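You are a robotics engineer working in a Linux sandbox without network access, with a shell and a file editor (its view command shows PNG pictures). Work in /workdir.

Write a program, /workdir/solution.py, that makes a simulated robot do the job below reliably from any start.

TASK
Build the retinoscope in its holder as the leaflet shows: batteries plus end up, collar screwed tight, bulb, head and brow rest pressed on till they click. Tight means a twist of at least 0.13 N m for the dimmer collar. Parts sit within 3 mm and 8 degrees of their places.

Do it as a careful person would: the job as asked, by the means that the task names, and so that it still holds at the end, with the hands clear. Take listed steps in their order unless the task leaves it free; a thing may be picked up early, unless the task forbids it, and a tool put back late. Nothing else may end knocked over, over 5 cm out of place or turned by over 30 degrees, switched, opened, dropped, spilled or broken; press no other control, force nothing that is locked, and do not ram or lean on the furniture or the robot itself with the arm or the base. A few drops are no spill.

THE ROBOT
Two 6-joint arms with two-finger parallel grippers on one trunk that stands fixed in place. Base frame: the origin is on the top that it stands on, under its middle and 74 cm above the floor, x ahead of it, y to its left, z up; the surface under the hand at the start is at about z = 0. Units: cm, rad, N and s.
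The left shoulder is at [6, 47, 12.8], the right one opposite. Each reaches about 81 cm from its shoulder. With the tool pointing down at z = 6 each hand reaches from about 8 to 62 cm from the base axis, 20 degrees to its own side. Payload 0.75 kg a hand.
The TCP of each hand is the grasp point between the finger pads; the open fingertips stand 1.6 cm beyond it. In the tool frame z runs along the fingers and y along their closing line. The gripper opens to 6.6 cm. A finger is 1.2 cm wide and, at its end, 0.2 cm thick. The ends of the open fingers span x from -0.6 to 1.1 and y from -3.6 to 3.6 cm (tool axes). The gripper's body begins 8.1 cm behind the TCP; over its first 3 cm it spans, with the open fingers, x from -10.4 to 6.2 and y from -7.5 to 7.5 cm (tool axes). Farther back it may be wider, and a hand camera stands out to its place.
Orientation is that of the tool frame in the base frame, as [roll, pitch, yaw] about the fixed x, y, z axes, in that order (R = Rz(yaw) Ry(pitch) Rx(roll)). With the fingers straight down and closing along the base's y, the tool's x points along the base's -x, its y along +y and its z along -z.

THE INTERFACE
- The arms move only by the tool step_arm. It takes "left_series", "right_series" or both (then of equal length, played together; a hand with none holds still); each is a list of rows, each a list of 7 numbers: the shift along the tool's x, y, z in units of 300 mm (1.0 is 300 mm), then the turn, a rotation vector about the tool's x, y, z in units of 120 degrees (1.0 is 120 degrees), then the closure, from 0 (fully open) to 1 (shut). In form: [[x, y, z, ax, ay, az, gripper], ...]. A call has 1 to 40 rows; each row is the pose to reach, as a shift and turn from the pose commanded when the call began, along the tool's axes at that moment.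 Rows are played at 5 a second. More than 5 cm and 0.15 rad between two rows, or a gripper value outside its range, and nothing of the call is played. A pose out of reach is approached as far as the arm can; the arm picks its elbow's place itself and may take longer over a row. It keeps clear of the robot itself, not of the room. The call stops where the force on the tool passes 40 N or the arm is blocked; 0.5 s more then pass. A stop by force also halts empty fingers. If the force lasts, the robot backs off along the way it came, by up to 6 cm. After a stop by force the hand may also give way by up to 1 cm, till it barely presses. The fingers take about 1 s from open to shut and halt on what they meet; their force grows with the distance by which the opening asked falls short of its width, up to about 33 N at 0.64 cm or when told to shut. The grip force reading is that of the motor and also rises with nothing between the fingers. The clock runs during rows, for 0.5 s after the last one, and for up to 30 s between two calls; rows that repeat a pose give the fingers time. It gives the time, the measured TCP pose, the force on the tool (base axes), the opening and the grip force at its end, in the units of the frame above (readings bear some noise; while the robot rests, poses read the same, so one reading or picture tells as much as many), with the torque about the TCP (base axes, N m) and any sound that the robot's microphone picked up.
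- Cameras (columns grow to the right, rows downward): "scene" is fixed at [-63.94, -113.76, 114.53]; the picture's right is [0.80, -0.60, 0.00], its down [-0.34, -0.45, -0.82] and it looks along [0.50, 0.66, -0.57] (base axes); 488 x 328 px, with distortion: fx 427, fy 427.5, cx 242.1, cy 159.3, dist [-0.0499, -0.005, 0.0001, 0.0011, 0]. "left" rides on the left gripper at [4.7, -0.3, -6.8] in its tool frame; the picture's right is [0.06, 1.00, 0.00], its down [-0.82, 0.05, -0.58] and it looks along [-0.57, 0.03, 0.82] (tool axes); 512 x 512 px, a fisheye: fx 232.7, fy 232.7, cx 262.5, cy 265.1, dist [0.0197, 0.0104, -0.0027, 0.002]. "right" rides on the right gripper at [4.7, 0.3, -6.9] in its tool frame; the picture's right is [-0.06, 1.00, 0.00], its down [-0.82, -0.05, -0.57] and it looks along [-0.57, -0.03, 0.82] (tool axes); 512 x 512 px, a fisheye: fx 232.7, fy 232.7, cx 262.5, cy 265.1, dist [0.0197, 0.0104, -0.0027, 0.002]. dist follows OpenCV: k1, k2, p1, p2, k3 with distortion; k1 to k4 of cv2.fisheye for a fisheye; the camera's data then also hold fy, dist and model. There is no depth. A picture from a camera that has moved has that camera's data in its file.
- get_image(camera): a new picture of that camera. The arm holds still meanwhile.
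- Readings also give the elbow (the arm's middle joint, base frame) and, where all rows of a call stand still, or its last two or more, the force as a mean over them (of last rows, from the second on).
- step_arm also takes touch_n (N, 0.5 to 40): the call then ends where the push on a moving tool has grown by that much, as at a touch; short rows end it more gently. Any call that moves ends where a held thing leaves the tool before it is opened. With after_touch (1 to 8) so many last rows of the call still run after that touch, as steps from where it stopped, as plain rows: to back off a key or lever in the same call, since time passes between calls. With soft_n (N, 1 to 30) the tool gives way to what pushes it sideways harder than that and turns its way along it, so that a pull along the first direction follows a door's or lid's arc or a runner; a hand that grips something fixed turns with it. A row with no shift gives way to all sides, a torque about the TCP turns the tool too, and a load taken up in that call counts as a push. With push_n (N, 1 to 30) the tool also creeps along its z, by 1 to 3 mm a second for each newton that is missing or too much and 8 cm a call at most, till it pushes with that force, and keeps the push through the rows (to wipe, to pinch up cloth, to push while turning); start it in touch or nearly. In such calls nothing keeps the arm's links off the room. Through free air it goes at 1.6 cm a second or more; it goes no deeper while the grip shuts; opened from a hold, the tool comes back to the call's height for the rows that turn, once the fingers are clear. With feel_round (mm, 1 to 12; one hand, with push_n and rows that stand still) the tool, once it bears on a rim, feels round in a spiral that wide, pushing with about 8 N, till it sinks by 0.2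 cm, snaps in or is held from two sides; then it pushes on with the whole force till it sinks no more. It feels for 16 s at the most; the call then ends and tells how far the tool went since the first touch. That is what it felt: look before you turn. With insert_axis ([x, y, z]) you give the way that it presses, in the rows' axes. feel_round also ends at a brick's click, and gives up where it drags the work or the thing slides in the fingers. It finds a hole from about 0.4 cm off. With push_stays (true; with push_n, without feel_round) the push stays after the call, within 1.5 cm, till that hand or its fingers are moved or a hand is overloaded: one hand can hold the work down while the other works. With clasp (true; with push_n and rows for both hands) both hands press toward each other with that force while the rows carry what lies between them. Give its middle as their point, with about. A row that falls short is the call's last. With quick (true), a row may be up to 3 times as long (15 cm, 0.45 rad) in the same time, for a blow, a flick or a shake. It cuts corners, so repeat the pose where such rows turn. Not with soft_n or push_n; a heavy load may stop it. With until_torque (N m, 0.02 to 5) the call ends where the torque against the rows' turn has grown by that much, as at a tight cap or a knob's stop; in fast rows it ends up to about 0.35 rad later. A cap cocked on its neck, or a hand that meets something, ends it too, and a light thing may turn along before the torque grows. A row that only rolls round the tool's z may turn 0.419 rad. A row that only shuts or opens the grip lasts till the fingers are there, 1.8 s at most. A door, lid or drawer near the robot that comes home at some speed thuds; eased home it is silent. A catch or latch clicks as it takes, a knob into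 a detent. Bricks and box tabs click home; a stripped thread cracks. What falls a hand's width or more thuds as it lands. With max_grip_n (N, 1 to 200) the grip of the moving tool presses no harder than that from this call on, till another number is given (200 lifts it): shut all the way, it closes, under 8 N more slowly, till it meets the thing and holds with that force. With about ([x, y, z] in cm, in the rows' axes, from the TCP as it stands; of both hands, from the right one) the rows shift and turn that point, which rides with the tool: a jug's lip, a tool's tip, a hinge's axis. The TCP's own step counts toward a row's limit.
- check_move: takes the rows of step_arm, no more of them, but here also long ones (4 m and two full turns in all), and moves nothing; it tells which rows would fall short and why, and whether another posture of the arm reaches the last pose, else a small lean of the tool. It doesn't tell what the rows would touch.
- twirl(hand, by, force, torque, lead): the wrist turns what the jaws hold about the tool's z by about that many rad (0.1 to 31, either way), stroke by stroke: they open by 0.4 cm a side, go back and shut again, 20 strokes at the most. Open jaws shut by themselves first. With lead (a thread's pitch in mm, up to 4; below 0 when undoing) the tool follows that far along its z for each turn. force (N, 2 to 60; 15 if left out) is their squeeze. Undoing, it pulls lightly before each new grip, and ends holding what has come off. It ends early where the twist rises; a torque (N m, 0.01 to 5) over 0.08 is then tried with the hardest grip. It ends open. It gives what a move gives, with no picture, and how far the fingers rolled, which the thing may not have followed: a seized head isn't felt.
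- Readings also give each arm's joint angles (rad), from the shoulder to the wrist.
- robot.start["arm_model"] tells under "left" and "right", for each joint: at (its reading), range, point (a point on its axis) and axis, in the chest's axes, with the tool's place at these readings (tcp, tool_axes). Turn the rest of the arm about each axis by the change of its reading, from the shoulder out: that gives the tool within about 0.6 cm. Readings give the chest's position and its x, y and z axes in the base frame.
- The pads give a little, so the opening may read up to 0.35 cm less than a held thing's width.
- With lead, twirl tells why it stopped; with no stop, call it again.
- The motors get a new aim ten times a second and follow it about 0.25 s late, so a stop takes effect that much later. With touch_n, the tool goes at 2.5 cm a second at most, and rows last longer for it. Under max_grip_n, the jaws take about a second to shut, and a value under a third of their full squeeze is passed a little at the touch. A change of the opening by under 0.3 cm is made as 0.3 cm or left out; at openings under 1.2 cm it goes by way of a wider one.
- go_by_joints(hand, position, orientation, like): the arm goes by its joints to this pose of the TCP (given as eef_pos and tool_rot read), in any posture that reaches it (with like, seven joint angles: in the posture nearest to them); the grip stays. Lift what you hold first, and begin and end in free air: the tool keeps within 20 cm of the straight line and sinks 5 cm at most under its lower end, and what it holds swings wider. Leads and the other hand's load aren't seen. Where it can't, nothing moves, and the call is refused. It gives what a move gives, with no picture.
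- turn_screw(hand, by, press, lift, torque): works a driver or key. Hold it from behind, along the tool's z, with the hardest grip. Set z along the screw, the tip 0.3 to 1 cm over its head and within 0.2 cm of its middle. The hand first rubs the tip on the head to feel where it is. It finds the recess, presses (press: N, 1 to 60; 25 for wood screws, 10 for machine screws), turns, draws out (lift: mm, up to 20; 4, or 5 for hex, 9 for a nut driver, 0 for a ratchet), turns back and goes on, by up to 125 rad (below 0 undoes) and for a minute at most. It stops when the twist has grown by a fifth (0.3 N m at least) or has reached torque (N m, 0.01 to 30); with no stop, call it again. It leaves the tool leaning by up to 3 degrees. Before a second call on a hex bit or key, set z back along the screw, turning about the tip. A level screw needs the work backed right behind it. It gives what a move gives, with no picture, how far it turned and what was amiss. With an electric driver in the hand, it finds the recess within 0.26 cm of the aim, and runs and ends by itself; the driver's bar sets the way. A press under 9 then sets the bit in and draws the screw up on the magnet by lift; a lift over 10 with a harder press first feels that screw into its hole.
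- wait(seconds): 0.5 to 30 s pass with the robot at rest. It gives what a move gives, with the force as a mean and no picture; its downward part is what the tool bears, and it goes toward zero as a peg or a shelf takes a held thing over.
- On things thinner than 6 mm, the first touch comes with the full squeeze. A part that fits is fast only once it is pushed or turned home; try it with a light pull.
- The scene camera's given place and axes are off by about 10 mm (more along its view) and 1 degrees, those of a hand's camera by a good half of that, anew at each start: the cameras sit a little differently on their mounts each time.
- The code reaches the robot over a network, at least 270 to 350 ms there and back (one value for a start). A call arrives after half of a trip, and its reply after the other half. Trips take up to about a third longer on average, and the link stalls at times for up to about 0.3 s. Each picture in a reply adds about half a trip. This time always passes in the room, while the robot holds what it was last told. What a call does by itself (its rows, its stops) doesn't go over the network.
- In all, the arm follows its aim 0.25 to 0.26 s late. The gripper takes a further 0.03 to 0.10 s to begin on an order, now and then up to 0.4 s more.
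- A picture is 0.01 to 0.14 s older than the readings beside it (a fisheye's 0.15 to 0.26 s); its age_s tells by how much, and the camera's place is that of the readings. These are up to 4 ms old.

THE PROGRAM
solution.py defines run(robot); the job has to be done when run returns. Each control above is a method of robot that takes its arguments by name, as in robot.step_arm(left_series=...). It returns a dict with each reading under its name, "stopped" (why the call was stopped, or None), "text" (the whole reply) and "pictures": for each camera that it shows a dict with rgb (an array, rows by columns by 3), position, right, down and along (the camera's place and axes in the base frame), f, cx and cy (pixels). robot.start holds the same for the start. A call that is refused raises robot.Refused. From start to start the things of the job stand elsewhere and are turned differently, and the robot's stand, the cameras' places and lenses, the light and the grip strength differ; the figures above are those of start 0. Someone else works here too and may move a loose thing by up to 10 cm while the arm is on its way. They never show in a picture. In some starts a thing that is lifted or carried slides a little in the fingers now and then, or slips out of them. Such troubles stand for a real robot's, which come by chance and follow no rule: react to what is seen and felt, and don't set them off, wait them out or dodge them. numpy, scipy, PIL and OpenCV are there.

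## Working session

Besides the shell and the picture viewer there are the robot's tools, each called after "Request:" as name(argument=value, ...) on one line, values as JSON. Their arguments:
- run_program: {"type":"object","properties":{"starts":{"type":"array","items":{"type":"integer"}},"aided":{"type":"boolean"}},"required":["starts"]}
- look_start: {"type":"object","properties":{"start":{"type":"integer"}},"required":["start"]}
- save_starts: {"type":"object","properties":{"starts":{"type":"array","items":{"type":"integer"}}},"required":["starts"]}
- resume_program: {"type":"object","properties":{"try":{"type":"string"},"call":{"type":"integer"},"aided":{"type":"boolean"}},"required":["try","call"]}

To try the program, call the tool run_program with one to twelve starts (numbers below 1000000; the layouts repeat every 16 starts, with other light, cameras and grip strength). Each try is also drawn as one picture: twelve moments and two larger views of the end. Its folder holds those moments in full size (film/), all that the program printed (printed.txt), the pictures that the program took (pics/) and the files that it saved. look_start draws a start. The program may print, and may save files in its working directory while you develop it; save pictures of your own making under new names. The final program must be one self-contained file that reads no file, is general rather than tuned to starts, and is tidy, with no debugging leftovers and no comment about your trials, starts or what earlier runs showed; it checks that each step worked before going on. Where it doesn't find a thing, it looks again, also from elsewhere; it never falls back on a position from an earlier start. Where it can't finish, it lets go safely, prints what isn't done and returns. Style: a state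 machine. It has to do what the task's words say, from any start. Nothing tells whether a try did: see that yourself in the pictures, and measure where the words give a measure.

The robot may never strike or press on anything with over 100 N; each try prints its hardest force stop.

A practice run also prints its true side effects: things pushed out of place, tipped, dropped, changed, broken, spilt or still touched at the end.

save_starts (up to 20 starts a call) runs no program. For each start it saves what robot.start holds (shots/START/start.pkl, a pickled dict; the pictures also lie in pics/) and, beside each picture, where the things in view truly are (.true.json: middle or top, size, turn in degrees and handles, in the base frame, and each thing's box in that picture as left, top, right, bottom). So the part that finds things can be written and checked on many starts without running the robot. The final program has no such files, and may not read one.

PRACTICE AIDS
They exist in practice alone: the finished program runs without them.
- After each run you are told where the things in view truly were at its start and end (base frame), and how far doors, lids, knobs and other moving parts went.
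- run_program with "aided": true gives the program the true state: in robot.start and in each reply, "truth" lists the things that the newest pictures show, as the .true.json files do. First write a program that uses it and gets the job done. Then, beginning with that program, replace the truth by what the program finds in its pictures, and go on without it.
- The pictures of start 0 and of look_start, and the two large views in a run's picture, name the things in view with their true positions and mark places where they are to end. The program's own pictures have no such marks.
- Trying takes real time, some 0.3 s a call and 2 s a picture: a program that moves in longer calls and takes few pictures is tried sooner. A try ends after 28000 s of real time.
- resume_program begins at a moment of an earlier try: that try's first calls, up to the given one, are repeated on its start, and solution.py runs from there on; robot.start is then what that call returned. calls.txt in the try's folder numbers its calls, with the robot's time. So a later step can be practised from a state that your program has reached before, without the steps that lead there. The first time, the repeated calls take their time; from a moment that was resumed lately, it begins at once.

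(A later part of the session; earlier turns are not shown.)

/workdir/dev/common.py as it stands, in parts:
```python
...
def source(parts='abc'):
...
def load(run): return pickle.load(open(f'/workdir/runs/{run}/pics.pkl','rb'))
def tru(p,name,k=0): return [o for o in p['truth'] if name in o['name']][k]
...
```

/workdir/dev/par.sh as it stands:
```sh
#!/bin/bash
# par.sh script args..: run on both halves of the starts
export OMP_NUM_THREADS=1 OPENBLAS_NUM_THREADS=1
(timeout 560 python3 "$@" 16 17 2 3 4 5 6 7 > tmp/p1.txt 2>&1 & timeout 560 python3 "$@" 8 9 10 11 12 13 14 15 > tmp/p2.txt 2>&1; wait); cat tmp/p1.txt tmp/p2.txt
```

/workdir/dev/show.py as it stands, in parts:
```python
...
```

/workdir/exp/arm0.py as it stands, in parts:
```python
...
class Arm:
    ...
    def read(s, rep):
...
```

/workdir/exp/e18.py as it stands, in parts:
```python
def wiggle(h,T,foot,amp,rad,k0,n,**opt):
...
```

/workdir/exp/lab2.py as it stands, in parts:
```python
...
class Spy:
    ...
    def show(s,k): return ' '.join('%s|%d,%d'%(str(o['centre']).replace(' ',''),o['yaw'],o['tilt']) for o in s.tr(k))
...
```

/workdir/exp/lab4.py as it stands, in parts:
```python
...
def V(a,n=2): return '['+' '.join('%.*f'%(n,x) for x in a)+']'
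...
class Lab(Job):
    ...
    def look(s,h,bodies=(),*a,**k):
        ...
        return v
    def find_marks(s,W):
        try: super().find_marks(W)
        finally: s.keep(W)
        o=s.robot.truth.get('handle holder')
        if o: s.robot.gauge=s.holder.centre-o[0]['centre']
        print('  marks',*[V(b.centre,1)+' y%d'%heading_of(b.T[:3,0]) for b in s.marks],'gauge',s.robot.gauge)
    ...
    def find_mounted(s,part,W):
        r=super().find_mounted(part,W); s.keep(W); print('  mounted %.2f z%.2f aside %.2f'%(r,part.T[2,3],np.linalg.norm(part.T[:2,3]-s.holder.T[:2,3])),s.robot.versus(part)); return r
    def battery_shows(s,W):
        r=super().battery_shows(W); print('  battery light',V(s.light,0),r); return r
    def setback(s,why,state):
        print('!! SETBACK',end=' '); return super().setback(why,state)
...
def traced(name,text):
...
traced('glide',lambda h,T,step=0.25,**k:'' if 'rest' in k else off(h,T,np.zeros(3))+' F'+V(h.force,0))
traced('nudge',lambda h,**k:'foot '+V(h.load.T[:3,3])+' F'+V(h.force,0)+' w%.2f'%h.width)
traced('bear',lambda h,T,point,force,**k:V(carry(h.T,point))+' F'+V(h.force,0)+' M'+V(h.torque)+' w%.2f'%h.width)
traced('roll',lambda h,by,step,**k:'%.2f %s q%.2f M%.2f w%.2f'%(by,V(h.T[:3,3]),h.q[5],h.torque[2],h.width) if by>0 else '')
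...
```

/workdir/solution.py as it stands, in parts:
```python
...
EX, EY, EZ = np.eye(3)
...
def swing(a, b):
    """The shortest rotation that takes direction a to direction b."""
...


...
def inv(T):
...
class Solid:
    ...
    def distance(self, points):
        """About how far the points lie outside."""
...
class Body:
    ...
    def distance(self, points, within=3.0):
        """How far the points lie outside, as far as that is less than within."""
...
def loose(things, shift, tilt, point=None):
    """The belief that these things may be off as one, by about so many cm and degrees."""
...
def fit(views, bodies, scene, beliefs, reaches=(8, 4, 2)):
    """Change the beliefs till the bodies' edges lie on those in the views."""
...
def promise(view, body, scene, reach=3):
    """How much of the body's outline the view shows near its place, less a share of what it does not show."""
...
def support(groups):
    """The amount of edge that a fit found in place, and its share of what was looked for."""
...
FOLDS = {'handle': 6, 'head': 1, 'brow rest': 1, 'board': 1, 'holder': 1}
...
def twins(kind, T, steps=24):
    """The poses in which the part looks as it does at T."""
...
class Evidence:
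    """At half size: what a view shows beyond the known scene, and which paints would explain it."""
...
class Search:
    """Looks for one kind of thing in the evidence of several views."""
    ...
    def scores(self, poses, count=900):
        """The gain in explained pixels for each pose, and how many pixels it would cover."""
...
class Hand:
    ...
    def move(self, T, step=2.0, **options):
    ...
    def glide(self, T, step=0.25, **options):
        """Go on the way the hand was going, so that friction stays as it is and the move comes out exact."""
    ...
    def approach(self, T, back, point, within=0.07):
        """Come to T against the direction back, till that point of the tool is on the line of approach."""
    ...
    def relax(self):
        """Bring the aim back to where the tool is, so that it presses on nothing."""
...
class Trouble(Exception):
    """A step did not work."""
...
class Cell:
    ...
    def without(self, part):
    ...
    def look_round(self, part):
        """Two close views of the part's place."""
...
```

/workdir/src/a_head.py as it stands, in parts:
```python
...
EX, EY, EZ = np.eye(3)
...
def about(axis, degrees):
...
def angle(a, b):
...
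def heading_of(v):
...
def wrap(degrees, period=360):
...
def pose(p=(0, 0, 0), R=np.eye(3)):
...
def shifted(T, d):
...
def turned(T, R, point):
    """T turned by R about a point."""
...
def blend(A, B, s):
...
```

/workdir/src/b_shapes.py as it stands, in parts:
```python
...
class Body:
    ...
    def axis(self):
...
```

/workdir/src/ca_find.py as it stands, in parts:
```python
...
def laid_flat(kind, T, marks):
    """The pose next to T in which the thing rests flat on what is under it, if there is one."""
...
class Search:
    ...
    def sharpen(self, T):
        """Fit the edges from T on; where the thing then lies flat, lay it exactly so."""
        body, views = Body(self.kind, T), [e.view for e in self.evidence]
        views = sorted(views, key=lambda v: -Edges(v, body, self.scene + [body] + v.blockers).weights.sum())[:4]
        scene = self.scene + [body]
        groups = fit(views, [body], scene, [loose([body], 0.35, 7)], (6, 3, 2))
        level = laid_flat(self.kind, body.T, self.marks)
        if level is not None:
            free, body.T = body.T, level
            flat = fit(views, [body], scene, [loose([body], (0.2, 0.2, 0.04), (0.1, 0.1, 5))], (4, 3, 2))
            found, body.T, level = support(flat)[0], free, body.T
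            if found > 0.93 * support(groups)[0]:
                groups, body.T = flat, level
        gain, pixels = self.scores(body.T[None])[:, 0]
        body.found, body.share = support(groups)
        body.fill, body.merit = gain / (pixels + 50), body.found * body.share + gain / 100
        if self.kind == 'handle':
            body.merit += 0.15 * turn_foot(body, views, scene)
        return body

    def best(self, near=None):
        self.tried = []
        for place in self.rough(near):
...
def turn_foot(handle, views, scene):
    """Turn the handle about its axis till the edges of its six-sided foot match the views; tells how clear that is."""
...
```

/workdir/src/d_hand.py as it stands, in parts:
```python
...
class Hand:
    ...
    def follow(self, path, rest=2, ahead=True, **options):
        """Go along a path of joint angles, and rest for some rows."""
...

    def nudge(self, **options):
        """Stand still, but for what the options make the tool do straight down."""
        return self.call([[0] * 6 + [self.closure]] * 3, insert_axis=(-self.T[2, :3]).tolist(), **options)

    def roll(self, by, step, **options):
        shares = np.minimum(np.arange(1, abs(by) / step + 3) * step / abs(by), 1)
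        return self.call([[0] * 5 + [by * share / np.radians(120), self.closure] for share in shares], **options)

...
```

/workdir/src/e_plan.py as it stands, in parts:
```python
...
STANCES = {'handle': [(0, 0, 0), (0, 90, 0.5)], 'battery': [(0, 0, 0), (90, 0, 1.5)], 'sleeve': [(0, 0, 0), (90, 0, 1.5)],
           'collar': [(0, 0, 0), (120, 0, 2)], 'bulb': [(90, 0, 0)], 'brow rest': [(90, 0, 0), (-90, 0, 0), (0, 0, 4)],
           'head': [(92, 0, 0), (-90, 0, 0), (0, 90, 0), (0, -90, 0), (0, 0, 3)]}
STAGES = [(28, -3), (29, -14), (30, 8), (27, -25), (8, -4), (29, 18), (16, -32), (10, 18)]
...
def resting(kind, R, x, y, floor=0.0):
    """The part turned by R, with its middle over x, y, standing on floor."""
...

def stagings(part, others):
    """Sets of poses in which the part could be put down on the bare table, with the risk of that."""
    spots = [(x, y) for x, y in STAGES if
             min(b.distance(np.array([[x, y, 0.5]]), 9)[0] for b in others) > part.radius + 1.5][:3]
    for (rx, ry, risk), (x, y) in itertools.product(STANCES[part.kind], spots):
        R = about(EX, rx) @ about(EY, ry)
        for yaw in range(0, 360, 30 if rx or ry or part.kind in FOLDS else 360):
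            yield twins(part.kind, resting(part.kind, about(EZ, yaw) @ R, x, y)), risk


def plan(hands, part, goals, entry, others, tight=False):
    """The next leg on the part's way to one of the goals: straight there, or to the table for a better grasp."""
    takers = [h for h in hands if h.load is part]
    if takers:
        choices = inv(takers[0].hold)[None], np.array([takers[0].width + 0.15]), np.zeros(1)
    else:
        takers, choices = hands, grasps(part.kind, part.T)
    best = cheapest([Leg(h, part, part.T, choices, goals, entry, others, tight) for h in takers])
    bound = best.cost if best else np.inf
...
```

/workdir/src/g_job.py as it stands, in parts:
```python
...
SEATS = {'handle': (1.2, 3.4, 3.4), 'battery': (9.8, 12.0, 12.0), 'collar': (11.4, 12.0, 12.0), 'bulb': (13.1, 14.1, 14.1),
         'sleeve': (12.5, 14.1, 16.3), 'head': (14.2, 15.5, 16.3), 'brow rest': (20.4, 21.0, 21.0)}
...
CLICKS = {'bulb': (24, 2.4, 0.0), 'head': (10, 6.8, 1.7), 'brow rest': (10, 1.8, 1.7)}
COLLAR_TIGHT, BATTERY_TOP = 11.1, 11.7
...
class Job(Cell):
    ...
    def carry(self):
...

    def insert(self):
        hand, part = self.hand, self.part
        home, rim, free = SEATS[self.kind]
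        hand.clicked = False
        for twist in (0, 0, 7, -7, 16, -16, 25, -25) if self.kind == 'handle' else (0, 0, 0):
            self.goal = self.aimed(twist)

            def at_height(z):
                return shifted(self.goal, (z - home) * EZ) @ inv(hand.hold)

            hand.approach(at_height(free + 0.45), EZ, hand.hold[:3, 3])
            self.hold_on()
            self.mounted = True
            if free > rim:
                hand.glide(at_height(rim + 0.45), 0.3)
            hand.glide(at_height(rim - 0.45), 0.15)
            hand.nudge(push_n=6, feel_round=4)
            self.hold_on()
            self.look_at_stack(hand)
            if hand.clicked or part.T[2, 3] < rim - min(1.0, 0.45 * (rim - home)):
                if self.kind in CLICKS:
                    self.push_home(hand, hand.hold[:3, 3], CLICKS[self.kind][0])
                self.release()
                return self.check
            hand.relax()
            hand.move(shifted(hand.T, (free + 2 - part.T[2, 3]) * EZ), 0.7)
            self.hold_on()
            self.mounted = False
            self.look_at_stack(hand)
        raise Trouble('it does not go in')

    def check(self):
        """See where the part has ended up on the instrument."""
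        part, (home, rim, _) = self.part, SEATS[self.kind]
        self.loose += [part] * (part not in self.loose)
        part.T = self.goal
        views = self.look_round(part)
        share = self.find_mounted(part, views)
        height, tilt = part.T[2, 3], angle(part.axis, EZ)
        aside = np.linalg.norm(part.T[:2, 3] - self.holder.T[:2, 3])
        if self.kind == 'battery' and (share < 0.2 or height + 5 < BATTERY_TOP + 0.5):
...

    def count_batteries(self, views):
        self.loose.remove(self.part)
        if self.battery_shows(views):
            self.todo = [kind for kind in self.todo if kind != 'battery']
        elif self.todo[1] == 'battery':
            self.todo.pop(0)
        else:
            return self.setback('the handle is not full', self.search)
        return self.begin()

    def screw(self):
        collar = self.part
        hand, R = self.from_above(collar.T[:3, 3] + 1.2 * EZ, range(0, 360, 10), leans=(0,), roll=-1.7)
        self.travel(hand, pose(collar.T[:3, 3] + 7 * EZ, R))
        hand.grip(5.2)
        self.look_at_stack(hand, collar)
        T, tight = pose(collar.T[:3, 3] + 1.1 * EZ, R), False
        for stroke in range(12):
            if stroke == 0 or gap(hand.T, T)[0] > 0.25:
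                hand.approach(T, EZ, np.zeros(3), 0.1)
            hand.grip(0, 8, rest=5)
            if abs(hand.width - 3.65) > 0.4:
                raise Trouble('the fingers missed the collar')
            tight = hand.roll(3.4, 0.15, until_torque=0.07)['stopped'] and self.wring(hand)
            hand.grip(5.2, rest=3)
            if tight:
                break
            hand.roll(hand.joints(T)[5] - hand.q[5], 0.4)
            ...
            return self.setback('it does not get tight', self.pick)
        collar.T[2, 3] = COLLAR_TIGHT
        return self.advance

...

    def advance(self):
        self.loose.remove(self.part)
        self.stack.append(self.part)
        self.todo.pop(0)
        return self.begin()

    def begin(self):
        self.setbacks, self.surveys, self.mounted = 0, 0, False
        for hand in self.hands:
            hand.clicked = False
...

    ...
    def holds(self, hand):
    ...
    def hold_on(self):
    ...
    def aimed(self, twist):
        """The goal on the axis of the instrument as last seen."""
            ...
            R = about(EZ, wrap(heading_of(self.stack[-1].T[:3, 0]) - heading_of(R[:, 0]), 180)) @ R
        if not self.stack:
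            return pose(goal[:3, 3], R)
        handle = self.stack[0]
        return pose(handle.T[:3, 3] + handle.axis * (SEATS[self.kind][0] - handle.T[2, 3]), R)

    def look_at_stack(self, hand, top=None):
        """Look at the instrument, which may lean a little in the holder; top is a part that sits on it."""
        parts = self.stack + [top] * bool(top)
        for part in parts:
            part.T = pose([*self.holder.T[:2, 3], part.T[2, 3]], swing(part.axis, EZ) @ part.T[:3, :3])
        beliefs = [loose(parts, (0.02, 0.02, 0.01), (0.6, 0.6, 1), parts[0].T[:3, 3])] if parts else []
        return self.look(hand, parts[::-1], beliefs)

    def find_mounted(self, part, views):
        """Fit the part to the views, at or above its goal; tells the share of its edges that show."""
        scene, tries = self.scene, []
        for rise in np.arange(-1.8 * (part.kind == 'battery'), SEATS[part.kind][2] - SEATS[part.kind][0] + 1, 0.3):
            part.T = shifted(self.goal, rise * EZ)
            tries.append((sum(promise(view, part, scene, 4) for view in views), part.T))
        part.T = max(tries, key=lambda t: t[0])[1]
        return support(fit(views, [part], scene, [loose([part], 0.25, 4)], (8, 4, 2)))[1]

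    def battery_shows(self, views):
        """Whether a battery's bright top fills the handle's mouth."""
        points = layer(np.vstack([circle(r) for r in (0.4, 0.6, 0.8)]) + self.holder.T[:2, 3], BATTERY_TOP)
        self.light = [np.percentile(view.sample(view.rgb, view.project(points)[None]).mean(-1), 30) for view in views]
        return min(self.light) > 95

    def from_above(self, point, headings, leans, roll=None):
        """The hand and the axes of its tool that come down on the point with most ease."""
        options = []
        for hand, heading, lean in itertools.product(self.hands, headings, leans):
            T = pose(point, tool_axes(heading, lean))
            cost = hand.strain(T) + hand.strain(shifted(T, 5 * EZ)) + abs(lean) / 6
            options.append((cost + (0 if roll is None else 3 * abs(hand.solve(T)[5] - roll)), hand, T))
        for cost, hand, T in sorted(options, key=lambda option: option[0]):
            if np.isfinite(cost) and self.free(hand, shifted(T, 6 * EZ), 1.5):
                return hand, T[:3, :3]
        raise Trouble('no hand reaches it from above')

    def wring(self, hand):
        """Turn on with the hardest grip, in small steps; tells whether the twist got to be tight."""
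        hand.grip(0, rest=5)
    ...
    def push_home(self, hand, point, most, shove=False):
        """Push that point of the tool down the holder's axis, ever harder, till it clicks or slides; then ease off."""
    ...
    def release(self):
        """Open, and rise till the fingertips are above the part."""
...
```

Request:
run_program(starts=[3,2,6,10], aided=true)

```text
start 3: the program ran to its end; ended at 701 s after 338 calls; force stops 0; side effects: none; picture: runs/025_start3/film.png
truly, at the start (base frame, cm): handle holder middle [15.2, 1.3, 1.7], turned -160.0 degrees; retinoscope handle middle [18.5, -13.0, 6.2], turned -90.0 degrees; battery middle [5.6, -19.3, 3.3], turned 145.0 degrees; battery middle [12.6, -25.1, 3.3], turned -50.0 degrees; focusing sleeve middle [12.5, -19.1, 2.3], turned 90.0 degrees; dimmer collar middle [18.5, -19.0, 2.3], turned -90.0 degrees; retinoscope bulb middle [10.6, -15.7, 1.4], turned -134.0 degrees; retinoscope head middle [18.6, -25.0, 4.2], turned -90.0 degrees; brow rest middle [6.6, -24.6, 1.8], turned -90.0 degrees; retinoscope leaflet middle [54.1, -5.3, 13.3], turned -86.0 degrees; retinoscope board middle [12.5, -19.1, 1.4], turned -90.0 degrees
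truly, at the end (base frame, cm): handle holder middle [15.2, 1.3, 1.7], turned -160.0 degrees; retinoscope handle middle [15.1, 1.3, 6.6], turned 80.0 degrees; battery middle [5.6, -19.3, 3.3], turned 145.0 degrees; battery middle [12.6, -25.1, 3.3], turned -50.0 degrees; focusing sleeve middle [12.5, -19.1, 2.3], turned 90.0 degrees; dimmer collar middle [18.5, -19.0, 2.3], turned -90.0 degrees; retinoscope bulb middle [10.6, -15.7, 1.4], turned -134.0 degrees; retinoscope head middle [18.6, -25.0, 4.2], turned -90.0 degrees; brow rest middle [6.6, -24.6, 1.8], turned -90.0 degrees; retinoscope board middle [12.5, -19.1, 1.4], turned -90.0 degrees; retinoscope leaflet middle [54.1, -5.3, 13.3], turned -86.0 degrees

start 2: the program ran to its end; ended at 896 s after 436 calls; force stops 0; side effects: scope handle is still touched; picture: runs/025_start2/film.png
truly, at the start (base frame, cm): handle holder middle [20.8, 8.4, 1.7], turned 75.0 degrees; retinoscope handle middle [19.8, -10.2, 6.2], turned -93.0 degrees; battery middle [7.7, -15.1, 3.3], turned 25.0 degrees; battery middle [13.3, -21.9, 3.3], turned -53.0 degrees; focusing sleeve middle [14.0, -12.2, 2.3], turned 133.0 degrees; dimmer collar middle [19.5, -16.2, 2.3], turned -93.0 degrees; retinoscope bulb middle [7.8, -9.6, 2.5], turned -93.0 degrees; retinoscope head middle [19.6, -24.4, 2.0], turned 108.0 degrees; brow rest middle [6.7, -23.5, 1.5], turned -1.0 degrees; orange t-shirt middle [30.2, 48.7, 2.8], its own corners (two of the hem, then the upper outer ends) [[23.9, 50.5, 0.2], [26.7, 41.8, 0.2], [29.8, 39.1, 0.1], [25.8, 56.9, 0.1]], the middle of its top edge [40.1, 46.6, 0.2], 20% lying open
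truly, at the end (base frame, cm): handle holder middle [20.8, 8.4, 1.7], turned 75.0 degrees; retinoscope handle middle [20.7, 8.2, 9.5], turned -44.0 degrees; battery middle [7.7, -15.1, 3.3], turned 25.0 degrees; battery middle [13.3, -21.9, 3.3], turned -53.0 degrees; focusing sleeve middle [14.0, -12.2, 2.3], turned 133.0 degrees; dimmer collar middle [19.5, -16.2, 2.3], turned -93.0 degrees; retinoscope bulb middle [7.8, -9.6, 2.5], turned -93.0 degrees; retinoscope head middle [19.6, -24.4, 2.0], turned 108.0 degrees; brow rest middle [6.7, -23.5, 1.5], turned -1.0 degrees; retinoscope board middle [13.6, -15.9, 1.4], turned -93.0 degrees; orange t-shirt middle [30.2, 48.7, 2.8], its own corners (two of the hem, then the upper outer ends) [[23.9, 50.5, 0.2], [26.7, 41.8, 0.2], [29.8, 39.1, 0.1], [25.8, 56.9, 0.1]], the middle of its top edge [40.1, 46.6, 0.2], 20% lying open; retinoscope leaflet middle [55.3, 1.8, 13.3], turned -90.0 degrees

start 6: the program ran to its end; ended at 309 s after 129 calls; force stops 0; side effects: scope handle is still touched; picture: runs/025_start6/film.png
truly, at the start (base frame, cm): handle holder middle [21.4, 11.2, 1.7], turned -103.0 degrees; retinoscope handle middle [30.1, -6.8, 1.6], turned 84.0 degrees; battery middle [11.3, -14.2, 3.3], turned -177.0 degrees; battery middle [14.2, -20.7, 3.3], turned -50.0 degrees; focusing sleeve middle [14.2, -8.7, 2.3], turned -90.0 degrees; dimmer collar middle [20.2, -14.7, 2.3], turned -90.0 degrees; retinoscope bulb middle [5.3, -11.9, 1.4], turned 48.0 degrees; retinoscope head middle [20.2, -20.7, 4.2], turned -90.0 degrees; brow rest middle [8.2, -20.2, 1.8], turned -90.0 degrees; retinoscope leaflet middle [52.3, 6.7, 13.3], turned -105.0 degrees; retinoscope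 board middle [14.2, -14.7, 1.4], turned -90.0 degrees
truly, at the end (base frame, cm): handle holder middle [21.4, 11.2, 1.7], turned -103.0 degrees; retinoscope handle middle [21.4, 11.4, 9.5], turned 78.0 degrees; battery middle [11.3, -14.2, 3.3], turned -177.0 degrees; battery middle [14.2, -20.7, 3.3], turned -50.0 degrees; focusing sleeve middle [14.2, -8.7, 2.3], turned -90.0 degrees; dimmer collar middle [20.2, -14.7, 2.3], turned -90.0 degrees; retinoscope bulb middle [5.3, -11.9, 1.4], turned 48.0 degrees; retinoscope head middle [20.2, -20.7, 4.2], turned -90.0 degrees; brow rest middle [8.2, -20.2, 1.8], turned -90.0 degrees; retinoscope board middle [14.2, -14.7, 1.4], turned -90.0 degrees; orange t-shirt middle [30.2, 48.7, 2.8], its own corners (two of the hem, then the upper outer ends) [[23.9, 50.5, 0.2], [26.8, 41.8, 0.2], [29.8, 39.1, 0.1], [25.8, 56.9, 0.1]], the middle of its top edge [40.2, 46.6, 0.2], 20% lying open; retinoscope leaflet middle [52.3, 6.7, 13.3], turned -105.0 degrees

start 10: the program ran to its end; ended at 706 s after 352 calls; force stops 0; side effects: scope handle is still touched; picture: runs/025_start10/film.png
truly, at the start (base frame, cm): handle holder middle [20.8, 4.0, 1.7], turned -95.0 degrees; retinoscope handle middle [19.6, -8.6, 6.2], turned -90.0 degrees; battery middle [5.6, -12.2, 3.3], turned 159.0 degrees; battery middle [13.6, -20.6, 3.3], turned -50.0 degrees; focusing sleeve middle [13.6, -8.6, 2.3], turned -90.0 degrees; dimmer collar middle [19.6, -14.6, 2.3], turned -90.0 degrees; retinoscope head middle [19.6, -20.6, 4.2], turned -90.0 degrees; brow rest middle [5.4, -23.2, 1.5], turned -163.0 degrees; orange t-shirt middle [30.2, 48.7, 2.8], its own corners (two of the hem, then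 the upper outer ends) [[23.9, 50.5, 0.2], [26.8, 41.8, 0.2], [29.8, 39.1, 0.1], [25.8, 56.9, 0.1]], the middle of its top edge [40.2, 46.6, 0.2], 20% lying open; retinoscope leaflet middle [50.5, 6.2, 13.3], turned -108.0 degrees
truly, at the end (base frame, cm): handle holder middle [20.7, 3.9, 1.7], turned -95.0 degrees; retinoscope handle middle [20.7, 3.8, 9.9], turned 25.0 degrees; battery middle [5.6, -12.2, 3.3], turned 159.0 degrees; battery middle [13.6, -20.6, 3.3], turned -50.0 degrees; focusing sleeve middle [13.6, -8.6, 2.3], turned -90.0 degrees; dimmer collar middle [19.6, -14.6, 2.3], turned -90.0 degrees; retinoscope bulb middle [9.7, -9.6, 1.4], turned -65.0 degrees; retinoscope head middle [19.6, -20.6, 4.2], turned -90.0 degrees; brow rest middle [5.4, -23.2, 1.5], turned -163.0 degrees; retinoscope board middle [13.6, -14.6, 1.4], turned -90.0 degrees; orange t-shirt middle [30.2, 48.7, 2.8], its own corners (two of the hem, then the upper outer ends) [[23.9, 50.5, 0.2], [26.8, 41.8, 0.2], [29.8, 39.1, 0.1], [25.8, 56.9, 0.1]], the middle of its top edge [40.2, 46.6, 0.2], 20% lying open; retinoscope leaflet middle [50.5, 6.2, 13.3], turned -108.0 degrees
```

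```bash
cd /workdir; for n in 3 2 6 10; do echo "-- $n"; grep -E "^trial|CRASH|END|leg|Error" runs/025_start$n/printed.txt | cut -c7-250 | sed 's/ belief//; s/0\././g'; done
```

```text
-- 3
r 29/0->-160/0 w3.2 c.1 final
b d(-.00 .00 0) at [-.03 -.08 3.96] tap z2.83 F[1 6 2] IN ok true [.0 -.1 8.0] dy1 t1 dy0
a d(.00 -.00 0) at [-.01 -.03 3.82] tap z2.66 F[2 10 2] IN ok true [.0 .0 7.9] dy1 t1 dy0
c d(.04 .05 0) at [.06 .04 3.79] tap z2.78 F[1 8 3] IN ok true [.0 -.1 7.8] dy1 t0 dy0
a d(-.12 -.02 0) at [-.16 -.02 3.91] tap z2.67 F[1 5 3] IN ok true [-.1 -.1 7.7] dy1 t1 dy0
b d(.10 -.06 0) at [.06 -.08 4.12] tap z2.67 F[-1 -0 2] IN ok true [.1 .0 7.7] dy1 t1 dy0
c d(-.03 .12 0) at [-.01 -.18 4.08] tap z3.41 F[-0 -2 2] | [.08 .82 3.30] F5 | [-.08 .18 3.16] F-0 | [.41 .48 2.20] F5 IN ok true [.2 .1 7.2] dy3 t3 dy0
c d(-.00 -.00 6) at [-.08 -.02 3.80] tap z3.25 F[1 7 14] | [-.06 .17 2.24] F4 IN ok true [-.1 -.1 7.3] dy1 t1 dy5
b d(.11 .04 -6) at [.13 .08 3.92] tap z3.28 F[1 5 14] | [-.16 .02 1.73] F-2 IN ok true [-.1 -.1 7.0] dy3 t1 dy-5
a d(-.11 .05 6) at [-.10 .05 4.06] tap z3.26 F[2 8 3] | [-.07 .10 3.08] F3 | [-.21 .01 3.09] F-5 | [.04 .19 3.24] F-1 | [-.09 .17 3.28] F-0 out - true [-.1 .0 8.7] dy-7 t2 dy5
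b d(.00 .00 0) at [-.03 -.06 3.36] tap z2.75 F[1 8 3] IN ok true [.0 -.1 7.8] dy0 t1 dy0
b d(.11 -.23 0) at [.14 -.26 3.91] tap z3.31 F[1 9 13] | [-.18 .02 3.24] F2 | [.08 .04 2.24] F2 IN ok true [.0 -.1 7.2] dy2 t1 dy0
a d(.07 .24 0) at [.02 .27 3.87] tap z2.86 F[3 15 2] | [.22 .18 2.74] F1 | [.10 .29 3.11] F-3 | [.08 .25 2.96] F1 | [.11 .40 3.14] F-1 IN - true [.0 .0 6.6] dy0 t0 dy0
c d(-.22 -.13 0) at [-.20 -.15 3.72] tap z2.80 F[0 2 4] IN ok true [-.1 .0 6.6] dy-1 t0 dy0
b d(.06 -.01 0) at [.01 -.07 3.91] tap z2.65 F[1 5 4] IN ok true [.0 .1 6.6] dy0 t0 dy0
b d(-.14 .20 5) at [-.17 .24 4.07] tap z3.08 F[-0 1 4] | [-.07 .37 1.14] F6 IN ok true [-.1 .1 6.6] dy4 t1 dy3
00
-- 2
r 28/9->76/10 w3.2 c.1 final
b d(-.00 .00 0) at [-.04 .00 3.82] tap z3.09 F[0 3 11] | [.04 -.02 1.50] F3 IN ok true [.0 .0 6.7] dy2 t0 dy0
a d(.00 -.00 0) at [.05 .11 4.13] tap z3.32 F[3 12 9] | [-.03 -.01 2.86] F2 | [.06 .09 2.88] F1 | [.05 .21 2.10] F-1 IN ok true [.0 .0 7.3] dy2 t0 dy0
c d(.04 .05 0) at [.03 .07 3.97] tap z3.28 F[2 10 8] | [.12 .11 2.55] F2 IN ok true [.0 .0 7.4] dy3 t0 dy0
a d(-.12 -.02 0) at [-.08 .03 4.32] tap z3.33 F[-1 -2 5] | [.11 .46 3.29] F10 | [.02 -.00 3.11] F0 | [-.03 -.01 1.90] F-4 IN ok true [.0 .0 7.3] dy2 t1 dy0
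b d(.10 -.06 0) at [.06 -.10 3.88] tap z3.27 F[3 11 7] | [.06 .15 2.52] F-2 IN ok true [-.1 .0 7.7] dy1 t0 dy0
c d(-.03 .12 0) at [-.05 .05 3.97] tap z3.39 F[-0 -2 1] | [-.05 .50 3.31] F8 | [.03 .12 2.68] F4 IN ok true [.0 .1 7.7] dy2 t1 dy0
c d(-.00 -.00 6) at [-.00 -.06 3.90] tap z3.44 F[4 15 1] | [.20 .28 3.31] F-2 | [-.11 .33 3.28] F3 | [-.01 .03 3.23] F-1 | [.03 .43 3.23] F9 out - true [.0 .3 8.7] dy10 t1 dy5
b d(.00 .00 0) at [-.07 -.07 3.62] tap z2.76 F[1 7 2] IN ok true [-.1 .0 7.9] dy1 t0 dy0
b d(.11 .04 -6) at [.11 .08 4.35] tap z3.32 F[2 8 11] | [.30 .28 3.31] F5 | [.24 .35 3.35] F12 | [.01 .03 1.90] F2 IN ok true [.0 .0 7.1] dy2 t0 dy-5
a d(-.11 .05 6) at [-.13 .07 4.12] tap z3.33 F[4 15 5] | [-.12 .23 3.34] F-1 | [-.18 .24 3.75] F-3 | [-.03 .05 3.30] F-3 | [-.26 .51 3.46] F-2 out - true [-.3 .4 8.9] dy8 t3 dy5
b d(.00 .00 0) at [-.00 .08 4.25] tap z3.29 F[3 6 3] | [-.09 .36 3.30] F7 | [.01 -.02 1.67] F0 IN ok true [.0 .0 6.7] dy3 t1 dy0
b d(.11 -.23 0) at [.05 -.28 3.88] tap z2.52 F[1 5 3] IN ok true [-.1 -.1 7.5] dy2 t1 dy0
a d(.07 .24 0) at [.07 .18 4.03] tap z3.36 F[2 8 2] | [-.04 .51 3.33] F6 | [.17 .46 3.58] F-4 | [.24 .42 3.30] F5 | [.02 .46 3.31] F7 out - true [.0 .4 8.8] dy1 t2 dy0
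b d(.00 .00 0) at [-.02 .02 4.29] tap z3.31 F[3 12 7] | [.23 .25 3.25] F8 | [.02 .13 1.91] F2 IN ok true [.0 .0 6.9] dy2 t0 dy0
c d(-.22 -.13 0) at [-.27 -.14 3.90] tap z3.31 F[2 9 12] | [-.02 -.11 1.87] F-0 IN ok true [-.1 .0 7.0] dy3 t1 dy0
b d(.06 -.01 0) at [-.06 .19 4.18] tap z3.22 F[-2 -6 3] | [.04 .16 1.93] F2 IN ok true [.0 -.1 7.2] dy2 t1 dy0
b d(-.14 .20 5) at [-.16 .21 3.81] tap z3.34 F[1 4 -0] | [-.04 .57 3.33] F2 | [-.01 .32 3.33] F6 | [-.04 -.18 1.06] F0 IN ok true [.0 .0 6.6] dy0 t1 dy5
96
-- 6
r -176/35->-57/-54 w3.2 c2.8 final
b d(-.00 .00 0) at [-.20 .04 4.60] tap z3.19 F[-5 -11 6] | [-.09 .23 3.19] F3 | [-.11 .38 3.19] F5 | [-.30 .01 3.17] F4 | [-.29 .32 2.97] F6 out - true [-.1 .3 8.7] dy29 t10 dy0
b d(.00 .00 0) at [.03 .07 3.91] tap z3.20 F[-1 -1 6] | [-.09 .21 3.18] F9 | [-.06 .39 3.06] F8 | [-.08 .01 3.17] F8 | [-.04 .42 3.00] F8 out - true [-.1 .3 8.6] dy0 t13 dy0
b d(.00 .00 0) at [.05 -.01 3.88] tap z3.08 F[-1 -1 4] | [-.10 .52 2.96] F7 | [-.09 .42 2.96] F8 | [-.09 .14 3.04] F7 | [-.03 .46 2.90] F8 out - true [.0 .3 8.6] dy0 t17 dy0
b d(.00 .00 0) at [.06 .01 3.99] tap z3.33 F[-0 -2 7] | [-.05 .30 3.33] F7 | [-.07 .51 3.24] F7 | [-.06 .05 3.34] F7 | [-.07 .57 3.17] F6 out - true [.0 .4 8.5] dy1 t15 dy0
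b d(.00 .00 0) at [.00 .04 3.86] tap z3.30 F[-1 -3 7] | [-.05 .20 3.29] F9 | [-.10 .38 3.23] F6 | [-.11 .10 3.26] F8 | [-.01 .39 3.18] F8 out - true [.0 .2 8.6] dy0 t19 dy0
09
-- 10
r 30/0->145/0 w3.2 c.1 final
b d(-.00 .00 0) at [.03 -.05 3.91] tap z2.82 F[0 -1 3] IN ok true [-.1 .0 8.0] dy0 t1 dy0
a d(.00 -.00 0) at [.01 -.01 3.98] tap z2.69 F[5 18 1] IN ok true [-.1 -.1 7.7] dy0 t1 dy0
c d(.04 .05 0) at [.09 .04 3.94] tap z2.53 F[2 9 2] IN ok true [-.1 .0 7.5] dy-1 t1 dy0
a d(-.12 -.02 0) at [-.08 .04 3.99] tap z3.01 F[4 12 0] | [-.04 -.02 2.95] F-0 | [.20 .23 3.75] F-5 | [-.25 -.05 3.43] F6 | [.06 .14 3.70] F2 out - true [-.1 .1 9.1] dy-2 t4 dy0
b d(.00 .00 0) at [-.07 -.04 3.93] tap z3.32 F[-1 -1 8] | [.31 -.10 2.73] F4 | [-.11 .22 1.12] F6 IN ok true [.0 .1 6.6] dy0 t0 dy0
b d(.10 -.06 0) at [.14 -.02 4.08] tap z2.99 F[3 12 1] | [.13 .08 1.74] F2 IN ok true [.0 -.1 6.7] dy1 t1 dy0
c d(-.03 .12 0) at [-.04 .05 3.94] tap z3.35 F[5 18 5] | [.03 .59 3.31] F7 | [.06 .15 2.46] F4 IN ok true [.0 .1 7.4] dy1 t0 dy0
c d(-.00 -.00 6) at [.02 -.00 3.81] tap z3.25 F[4 17 5] | [.01 .22 2.54] F4 IN ok true [.0 .0 7.6] dy0 t1 dy6
b d(.11 .04 -6) at [.14 .09 4.37] tap z3.27 F[1 3 3] | [-.08 .28 3.11] F11 | [.10 .24 1.99] F4 IN ok true [.0 .2 6.8] dy2 t1 dy-5
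a d(-.11 .05 6) at [-.07 .07 3.92] tap z3.26 F[4 14 9] | [.03 .10 3.16] F8 | [.00 .26 3.28] F-2 | [.01 .15 3.16] F-0 | [-.03 .51 3.27] F6 out - true [.0 .4 8.8] dy8 t1 dy6
b d(.00 .00 0) at [-.02 -.07 3.82] tap z2.89 F[6 19 1] | [-.12 .29 1.64] F0 IN ok true [.0 .0 6.8] dy2 t1 dy0
b d(.11 -.23 0) at [.11 -.18 4.33] tap z2.95 F[2 8 2] | [-.00 .15 2.06] F-1 IN ok true [.0 .0 7.2] dy1 t1 dy0
a d(.07 .24 0) at [.09 .17 3.70] tap z3.32 F[3 10 12] | [.09 .50 3.28] F11 | [.13 .14 2.75] F0 | [-.20 .27 2.30] F-4 IN ok true [.0 .1 7.3] dy2 t1 dy0
c d(-.22 -.13 0) at [-.23 -.09 3.93] tap z3.28 F[3 13 11] | [.11 -.05 2.85] F3 | [-.14 .03 1.75] F2 IN ok true [.0 -.1 6.8] dy1 t2 dy0
b d(.06 -.01 0) at [.01 -.03 3.68] tap z2.20 F[5 19 1] IN ok true [.0 .0 7.2] dy1 t1 dy0
b d(-.14 .20 5) at [-.17 .15 4.03] tap z3.27 F[4 13 11] | [-.06 .36 3.28] F2 | [-.14 .39 2.61] F10 IN ok true [-.2 .3 8.0] dy3 t4 dy3
06
```

```bash
cd /workdir; export OMP_NUM_THREADS=1 OPENBLAS_NUM_THREADS=1
python3 - <<'E'
def sub(f,old,new,cnt=1):
    s=open(f).read(); assert old in s,(f,old); open(f,'w').write(s.replace(old,new,cnt))
def between(f,a,b,new):
    s=open(f).read(); i=s.index(a); j=s.index(b,i); open(f,'w').write(s[:i]+new+s[j:])
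between('src/d_hand.py','    def nudge(','    def roll(','''    def wiggle(self, T, point, degrees):
        """Bearing down lightly, slide that point of the tool to where T has it, twisting to and fro about it."""
        T = shifted(T, (carry(self.T, point) - carry(T, point)) * EZ)
        path = [turned(blend(self.T, T, min(k / 4, 1)), about(EZ, degrees * np.sin(k * np.pi / 4)), carry(T, point))
                for k in range(1, 13)]
        self.follow(map(self.joints, path), rest=1, ahead=False, push_n=2, insert_axis=(-self.T[2, :3]).tolist())

''')
sub('src/ca_find.py',"""        if self.kind == 'handle':
            body.merit += 0.15 * turn_foot(body, views, scene)
""","""        if self.kind == 'handle':
            fitted = body.T
            body.merit += 0.15 * turn_foot(body, views, scene)
            if level is not None and abs(body.axis[2]) < 0.03:
                body.T = laid_flat(self.kind, fitted @ pose(R=about(EZ, -wrap(heading_of(fitted[2]), 60) * -1)), self.marks)
""")
E
grep -n "def laid_flat" -A8 src/ca_find.py | head -3
```

```text
51:def laid_flat(kind, T, marks):
52-    """The pose next to T in which the thing rests flat on what is under it, if there is one."""
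53-    ups = [P[2] for R in attitudes(kind) for P in twins(kind, pose(R=R), 72)[:, :3, :3]]
```

```bash
cd /workdir; export OMP_NUM_THREADS=1 OPENBLAS_NUM_THREADS=1
cat > dev/ed.py <<'E'
def sub(f,old,new,cnt=1):
    f='/workdir/'+f; s=open(f).read(); assert old in s,(f,old); open(f,'w').write(s.replace(old,new,cnt))
def between(f,a,b,new):
    f='/workdir/'+f; s=open(f).read(); i=s.index(a); j=s.index(b,i); open(f,'w').write(s[:i]+new+s[j:])
E
python3 - <<'E'
import sys; sys.path.insert(0,'dev')
from ed import *
between('src/ca_find.py',"            fitted = body.T\n","        return body\n","""            body.merit += 0.15 * turn_foot(body, views, scene)
            if abs(body.axis[2]) < 0.04:
                body.T = body.T @ pose(R=about(EZ, heading_of(body.T[2])))
""")
from common import *
exec(source('abc'))
for r in ('024_start6','025_start6','022_start6','022_start8','021_start16','022_start7'):
    P=load(r)
    for i in range(9,len(P),2):
        if P[i].get('target') is not None and P[i]['scene'][P[i]['target']][0]=='handle':
            T=P[i]['scene'][P[i]['target']][1]; print(r,i,'roll',wrap(heading_of(T[2]),60).round(),'tilt',angle(T[:3,2],EZ).round(1),tru(P[i],'pe handle')); break
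E
```

```text
024_start6 9 roll -0.0 tilt 90.0 {'name': 'retinoscope handle', 'centre': [30.1, -6.8, 1.6], 'size': [3.2, 3.7, 10.8], 'yaw': 84.0, 'tilt': 90, 'foot_top_z': [0.0, 3.2]}
025_start6 9 roll -15.0 tilt 90.0 {'name': 'retinoscope handle', 'centre': [30.1, -6.8, 1.6], 'size': [3.2, 3.7, 10.8], 'yaw': 84.0, 'tilt': 90, 'foot_top_z': [0.0, 3.2]}
022_start6 19 roll 1.0 tilt 0.0 {'name': 'retinoscope handle', 'centre': [33.4, -1.6, 1.6], 'size': [3.2, 3.7, 10.8], 'yaw': -94.0, 'tilt': 90, 'foot_top_z': [-0.1, 3.3]}
022_start8 19 roll -2.0 tilt 91.3 {'name': 'retinoscope handle', 'centre': [28.8, -0.5, 1.6], 'size': [3.2, 3.7, 10.8], 'yaw': 156.0, 'tilt': 90, 'foot_top_z': [-0.1, 3.3]}
021_start16 19 roll 10.0 tilt 89.7 {'name': 'retinoscope handle', 'centre': [23.5, -0.1, 2.7], 'size': [3.2, 3.7, 10.8], 'yaw': -25.0, 'tilt': 88, 'foot_top_z': [0.5, 5.0]}
022_start7 19 roll 25.0 tilt 91.2 {'name': 'retinoscope handle', 'centre': [20.6, -0.3, 2.5], 'size': [3.2, 3.7, 10.8], 'yaw': -177.0, 'tilt': 80, 'foot_top_z': [-0.8, 5.8]}
```

```bash
cd /workdir; export OMP_NUM_THREADS=1 OPENBLAS_NUM_THREADS=1
python3 - <<'E'
import sys; sys.path.insert(0,'dev')
from ed import *
G='src/g_job.py'
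between(G,"    def insert(self):","    def count_batteries",'''    def insert(self):
        hand, part = self.hand, self.part
        home, rim, free = SEATS[self.kind]
        deep, foot = rim - min(0.8, 0.45 * (rim - home)), hand.hold[:3, 3]
        hand.clicked = False
        for twist in (0, 0, 20, -20) if self.kind == 'handle' else (0, 0, 0):
            self.goal = self.aimed(twist)

            def at_height(z, aside=0 * EZ):
                return shifted(self.goal, (z - home) * EZ + aside) @ inv(hand.hold)

            hand.approach(at_height(free + 0.5), EZ, hand.hold[:3, 3], 0.1)
            self.hold_on()
            self.mounted = True
            if free > rim:
                hand.glide(at_height(rim + 0.4), 0.3)
            hand.glide(at_height(rim - 0.7), 0.15)
            for k, radius in enumerate((0, 0, 0.1, 0.1, 0.15, 0.15, 0.2, 0.25)):
                if self.height() < deep - 0.1 or not self.holds(hand):
                    break
                hand.wiggle(at_height(rim, radius * about(EZ, 137 * k) @ EX), hand.hold[:3, 3], 4 if self.kind == 'brow rest' else 9)
            if home + 0.3 < self.height() < deep:
                hand.glide(shifted(hand.T, (home - 0.2 - self.height()) * EZ), 0.25)
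            self.hold_on()
            self.look_at_stack(hand, lean=1.5)
            if hand.clicked or self.height() < deep:
                if self.kind in CLICKS:
                    self.push_home(hand, hand.hold[:3, 3], CLICKS[self.kind][0])
                self.release()
                return self.check
            hand.relax()
            hand.move(shifted(hand.T, (free + 2 - self.height()) * EZ), 0.7)
            self.hold_on()
            self.mounted = False
            self.look_at_stack(hand)
        raise Trouble('it does not go in')

    def check(self):
        """See where the part has ended up on the instrument."""
        part, (home, rim, _) = self.part, SEATS[self.kind]
        self.loose += [part] * (part not in self.loose)
        part.T = self.goal
        views = self.look_round(part)
        if self.kind == 'battery' and not self.sticks_out(part, views):
            return self.count_batteries(views)
        if self.find_mounted(part, views) < 0.14:
            return self.setback('not seen on the instrument', self.search)
        aside = np.linalg.norm(part.T[:2, 3] - self.holder.T[:2, 3])
        if self.kind == 'battery' or self.height() > home + 0.55 * (rim - home) or angle(part.axis, EZ) > 9 or aside > 0.7:
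            return self.setback('not in its place', self.pick)
        if self.kind in CLICKS and not any(hand.clicked for hand in self.hands):
            return self.press
        return self.screw if self.kind == 'collar' else self.advance

''')
sub(G,"deep, foot = rim - min(0.8, 0.45 * (rim - home)), hand.hold[:3, 3]","deep = rim - min(0.8, 0.45 * (rim - home))")
between(G,"        handle = self.stack[0]\n","    def battery_shows",'''        handle = self.stack[0]
        return pose(carry(handle.T, (SEATS[self.kind][0] - SEATS['handle'][0]) * EZ), R)

    def height(self):
        """How high the part's foot is, measured from the handle's foot once that is in its seat."""
        return self.part.T[2, 3] - (self.stack[0].T[2, 3] - SEATS['handle'][0] if self.stack else 0)

    def upright_stack(self, parts, lean):
        """Stand the parts on the holder's axis; tells the belief that they may lean a little as one."""
        rise = self.part.T[2, 3] - self.height()
        for part in parts:
            part.T = pose([*self.holder.T[:2, 3], part.T[2, 3] - rise], swing(part.axis, EZ) @ part.T[:3, :3])
        return [loose(parts, (0.02, 0.02, 0.12), (lean, lean, 1), parts[0].T[:3, 3])] if parts else []

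    def look_at_stack(self, hand, top=None, lean=0.6):
        """Look at the instrument; top is a part that sits on it."""
        parts = self.stack + [top] * bool(top)
        return self.look(hand, parts[::-1], self.upright_stack(parts, lean))

    def find_mounted(self, part, views):
        """Fit the part to the views, at or above its goal; tells the share of its edges that show."""
        scene, tries, (home, _, free) = self.scene, [], SEATS[part.kind]
        beliefs = self.upright_stack(self.stack, 0.6)
        if beliefs:
            fit(views, self.stack, scene, beliefs)
        goal = self.aimed_at(self.goal[:3, :3])
        for rise in np.arange(-1.8 * (part.kind == 'battery'), free - home + 1, 0.3):
            part.T = shifted(goal, rise * EZ)
            tries.append((sum(promise(view, part, scene, 4) for view in views), part.T))
        part.T = max(tries, key=lambda t: t[0])[1]
        return support(fit(views, [part], scene, [loose([part], 0.25, 4)], (8, 4, 2)))[1]

    def sticks_out(self, battery, views):
        """Whether a battery's colours show above the handle."""
        others = self.without(battery)
        poses = np.array([pose([*self.holder.T[:2, 3], z]) for z in np.arange(7.8, 12.1, 0.4)])
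        gains, pixels = Search('battery', [Evidence(view, others) for view in views], others).scores(poses)
        self.fills = gains / (pixels + 50)
        return self.fills.max() > 0.25

''')
between(G,"        if not self.stack:\n            return pose(goal[:3, 3], R)","    def height(self)",'''        return self.aimed_at(R)

    def aimed_at(self, R):
        if not self.stack:
            return pose([*self.holder.T[:2, 3], SEATS['handle'][0]], R)
        return pose(carry(self.stack[0].T, (SEATS[self.kind][0] - SEATS['handle'][0]) * EZ), R)

''')
between(G,"    def advance(self):","    def begin(",'''    def advance(self):
        home = COLLAR_TIGHT if self.kind == 'collar' else SEATS[self.kind][0]
        self.part.T = shifted(self.part.T, (home - self.height()) * EZ)
        self.loose.remove(self.part)
        self.stack.append(self.part)
        self.todo.pop(0)
        return self.begin()

''')
sub(G,"        collar.T[2, 3] = COLLAR_TIGHT\n","")
between('src/e_plan.py',"def stagings(","def plan(",'''def stagings(part, others, hands):
    """Sets of poses in which the part could be put down on the bare table, with the risk of that."""
    def effort(spot):
        return sum(np.linalg.norm(hand.shoulder[:2] - spot) for hand in hands) / len(hands)

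    for rx, ry, risk in STANCES[part.kind]:
        R = about(EX, rx) @ about(EY, ry)
        extent = np.linalg.norm(((part.corners - part.middle) @ R.T)[:, :2], axis=1).max()
        spots = [spot for spot in STAGES if min(b.distance(np.array([[*spot, 0.5]]), 9)[0] for b in others) > extent + 2]
        for (x, y), yaw in itertools.product(spots[:2] + sorted(spots[2:], key=effort)[:1],
                                             range(0, 360, 30 if rx or ry or part.kind in FOLDS else 360)):
            yield twins(part.kind, resting(part.kind, about(EZ, yaw) @ R, x, y)), risk


''')
sub('src/e_plan.py',"stagings(part, others):\n        firsts","stagings(part, others, takers):\n        firsts")
L='exp/lab4.py'
between(L,"traced('nudge'","traced('bear'","traced('wiggle',lambda h,T,point,deg:V((carry(h.T,point)-carry(T,point)*[1,1,0]))+' F%.0f w%.2f'%(h.force[2],h.width))\n")
sub(L,"    def setback(","    def sticks_out(s,b,W):\n        r=super().sticks_out(b,W); print('  sticks out %.2f'%s.fills.max()); return r\n    def setback(")
sub(L,"'  mounted %.2f z%.2f aside %.2f'%(r,part.T[2,3]","'  mounted %.2f z%.2f aside %.2f'%(r,s.height()")
sub(L,"    def find_marks(","    def look_at_stack(s,*a,**k):\n        v=super().look_at_stack(*a,**k); print('     height %.2f rise %.2f'%(s.height(),s.part.T[2,3]-s.height())); return v\n    def find_marks(")
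E
cat dev/tp.py; cat src/*.py exp/lab4.py > solution.py; python3 -c "import solution"; bash dev/par.sh dev/tp.py | cut -c1-260
```

```text
from cal import *
exec(source('ef'))
HOME={'handle':(1.2,2.2),'battery':(9.8,2.2),'collar':(11.3,0.7),'bulb':(13.0,1.0),'sleeve':(12.4,3.8),'head':(14.0,2.3),'brow rest':(20.2,0.6)}
def text(l):
    P=l.start@l.grasp; Q=l.goal@l.grasp; f=lambda T:'%4d/%3d'%(heading_of(cross(T[:3,1],EZ)),np.degrees(np.arctan2(-T[2,0],-T[2,2])))
    return '%s %s->%s w%.1f c%.1f'%(l.hand.name[0],f(P),f(Q),l.width,l.cost)+' tight'*(l.play<1)
def layout(n): return [Body(k,T) for k,T in pickle.load(open('tmp/lay%d.pkl'%n,'rb'))]
if __name__=='__main__':
 kinds=[a for a in sys.argv[1:] if not a.isdigit()]
 for n in [int(a)%16 for a in sys.argv[1:] if a.isdigit()]:
    H=list(hands_for(f'start{n}').values()); B=layout(n); holder=B[1]; fixed=[Body('mast',pose()),Body('leaflet',pose())]
    for kind in ('handle','battery','battery','collar','bulb','sleeve','head','brow rest'):
        part=[b for b in B if b.kind==kind and not hasattr(b,'done')][0]; z,entry=HOME[kind]; t=time.time(); goal=holder.T@pose([0,0,z])
        if not kinds or kind in kinds:
          l=plan(H,part,twins(kind,goal),entry,fixed+[b for b in B if b is not part])
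          if kinds or l is None or not l.final or l.cost>5: print(' '.join(('%d %s t%d %.0fs '%(n,kind,angle(part.axis,EZ),time.time()-t)+('NONE' if l is None else text(l)+('' if l.final else '  THEN t%d '%angle(l.goal[:3,2],EZ)+(text(l.then) if l.then else 'stuck')))).split()),flush=True)
        part.T=goal if kind!='battery' else shifted(goal,[0,0,-4]); part.done=1
0 head t91 4s l -77/ 7->-120/ 7 w3.0 c0.5 THEN t91 l -120/ 42-> 99/-50 w3.0 c4.1
0 brow rest t89 2s r 103/ 0-> -90/ 0 w4.4 c0.9 THEN t89 l 89/-44-> -80/ 45 w4.4 c3.3
1 bulb t89 2s r -5/ 0-> 119/ 0 w1.2 c0.7 THEN t89 r -60/-29-> 45/ 59 w1.2 c4.3
1 head t89 6s r 155/-14-> -90/-12 w3.0 c0.6 THEN t91 l 89/-46-> -59/ 45 w3.0 c2.1
2 head t91 3s r 17/ 3-> 179/ 3 w3.0 c0.4 THEN t91 l 179/-41-> -14/ 50 w3.0 c2.0
2 brow rest t89 2s r 89/ 0-> 0/ 0 w4.4 c0.9 THEN t89 l 179/-39-> -14/ 50 w4.4 c2.9
3 bulb t89 2s r 138/ 0-> 119/ 0 w1.2 c0.9 THEN t89 r -60/-29-> 50/ 59 w1.2 c4.3
4 brow rest t89 3s r 156/ 0-> 59/ 0 w4.4 c0.9 THEN t89 l 59/-39->-134/ 50 w4.4 c2.9
6 bulb t89 2s r -43/ 19-> -58/-69 w1.2 c5.6
7 brow rest t89 2s r 17/ 25-> 90/ 25 w4.4 c1.5 THEN t89 l -90/-44-> -66/ 45 w4.4 c2.9
8 head t91 6s r 74/-46-> 149/ 45 w3.0 c2.1 THEN t0 l -30/ 0-> -18/ 0 w3.0 c0.1
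8 brow rest t89 10s r -18/-44-> 59/ 45 w4.4 c5.0 THEN t0 l -120/ 0-> -18/ 0 w4.4 c0.8
9 brow rest t179 5s r 89/ 50->-150/-39 w4.4 c4.0 THEN t89 l -150/ 45-> 140/-45 w4.4 c3.3
10 bulb t90 3s r -154/ 0-> -30/ 0 w1.2 c0.8 THEN t89 r 149/-29-> 39/ 59 w1.2 c4.3
10 brow rest t89 7s r 107/-34-> 29/ 55 w4.4 c4.4 THEN t0 l -150/ 0-> -5/ 0 w4.4 c0.8
11 bulb t89 7s r -6/ 0-> -60/ 0 w1.2 c1.3 tight THEN t89 r -60/-29-> 105/ 59 w1.2 c4.3
11 brow rest t108 2s r 120/ -5->-120/-24 w4.4 c1.7 THEN t89 l 59/-44->-149/ 45 w4.4 c2.8
12 bulb t97 4s r 39/ -7-> 119/-14 w1.2 c1.2 THEN t89 r -60/-19-> 27/ 69 w1.2 c4.4
12 brow rest t89 2s r -179/ 0-> 59/ 0 w4.4 c0.9 THEN t89 l 59/-39-> -47/ 49 w4.4 c2.9
13 head t89 3s r 102/-34->-120/-32 w3.0 c1.5 THEN t91 l 59/-41-> -41/ 50 w3.0 c2.0
15 bulb t89 2s r 72/ 5-> -60/ 5 w1.2 c0.9 THEN t89 r -60/-29-> 41/ 59 w1.2 c4.3
```

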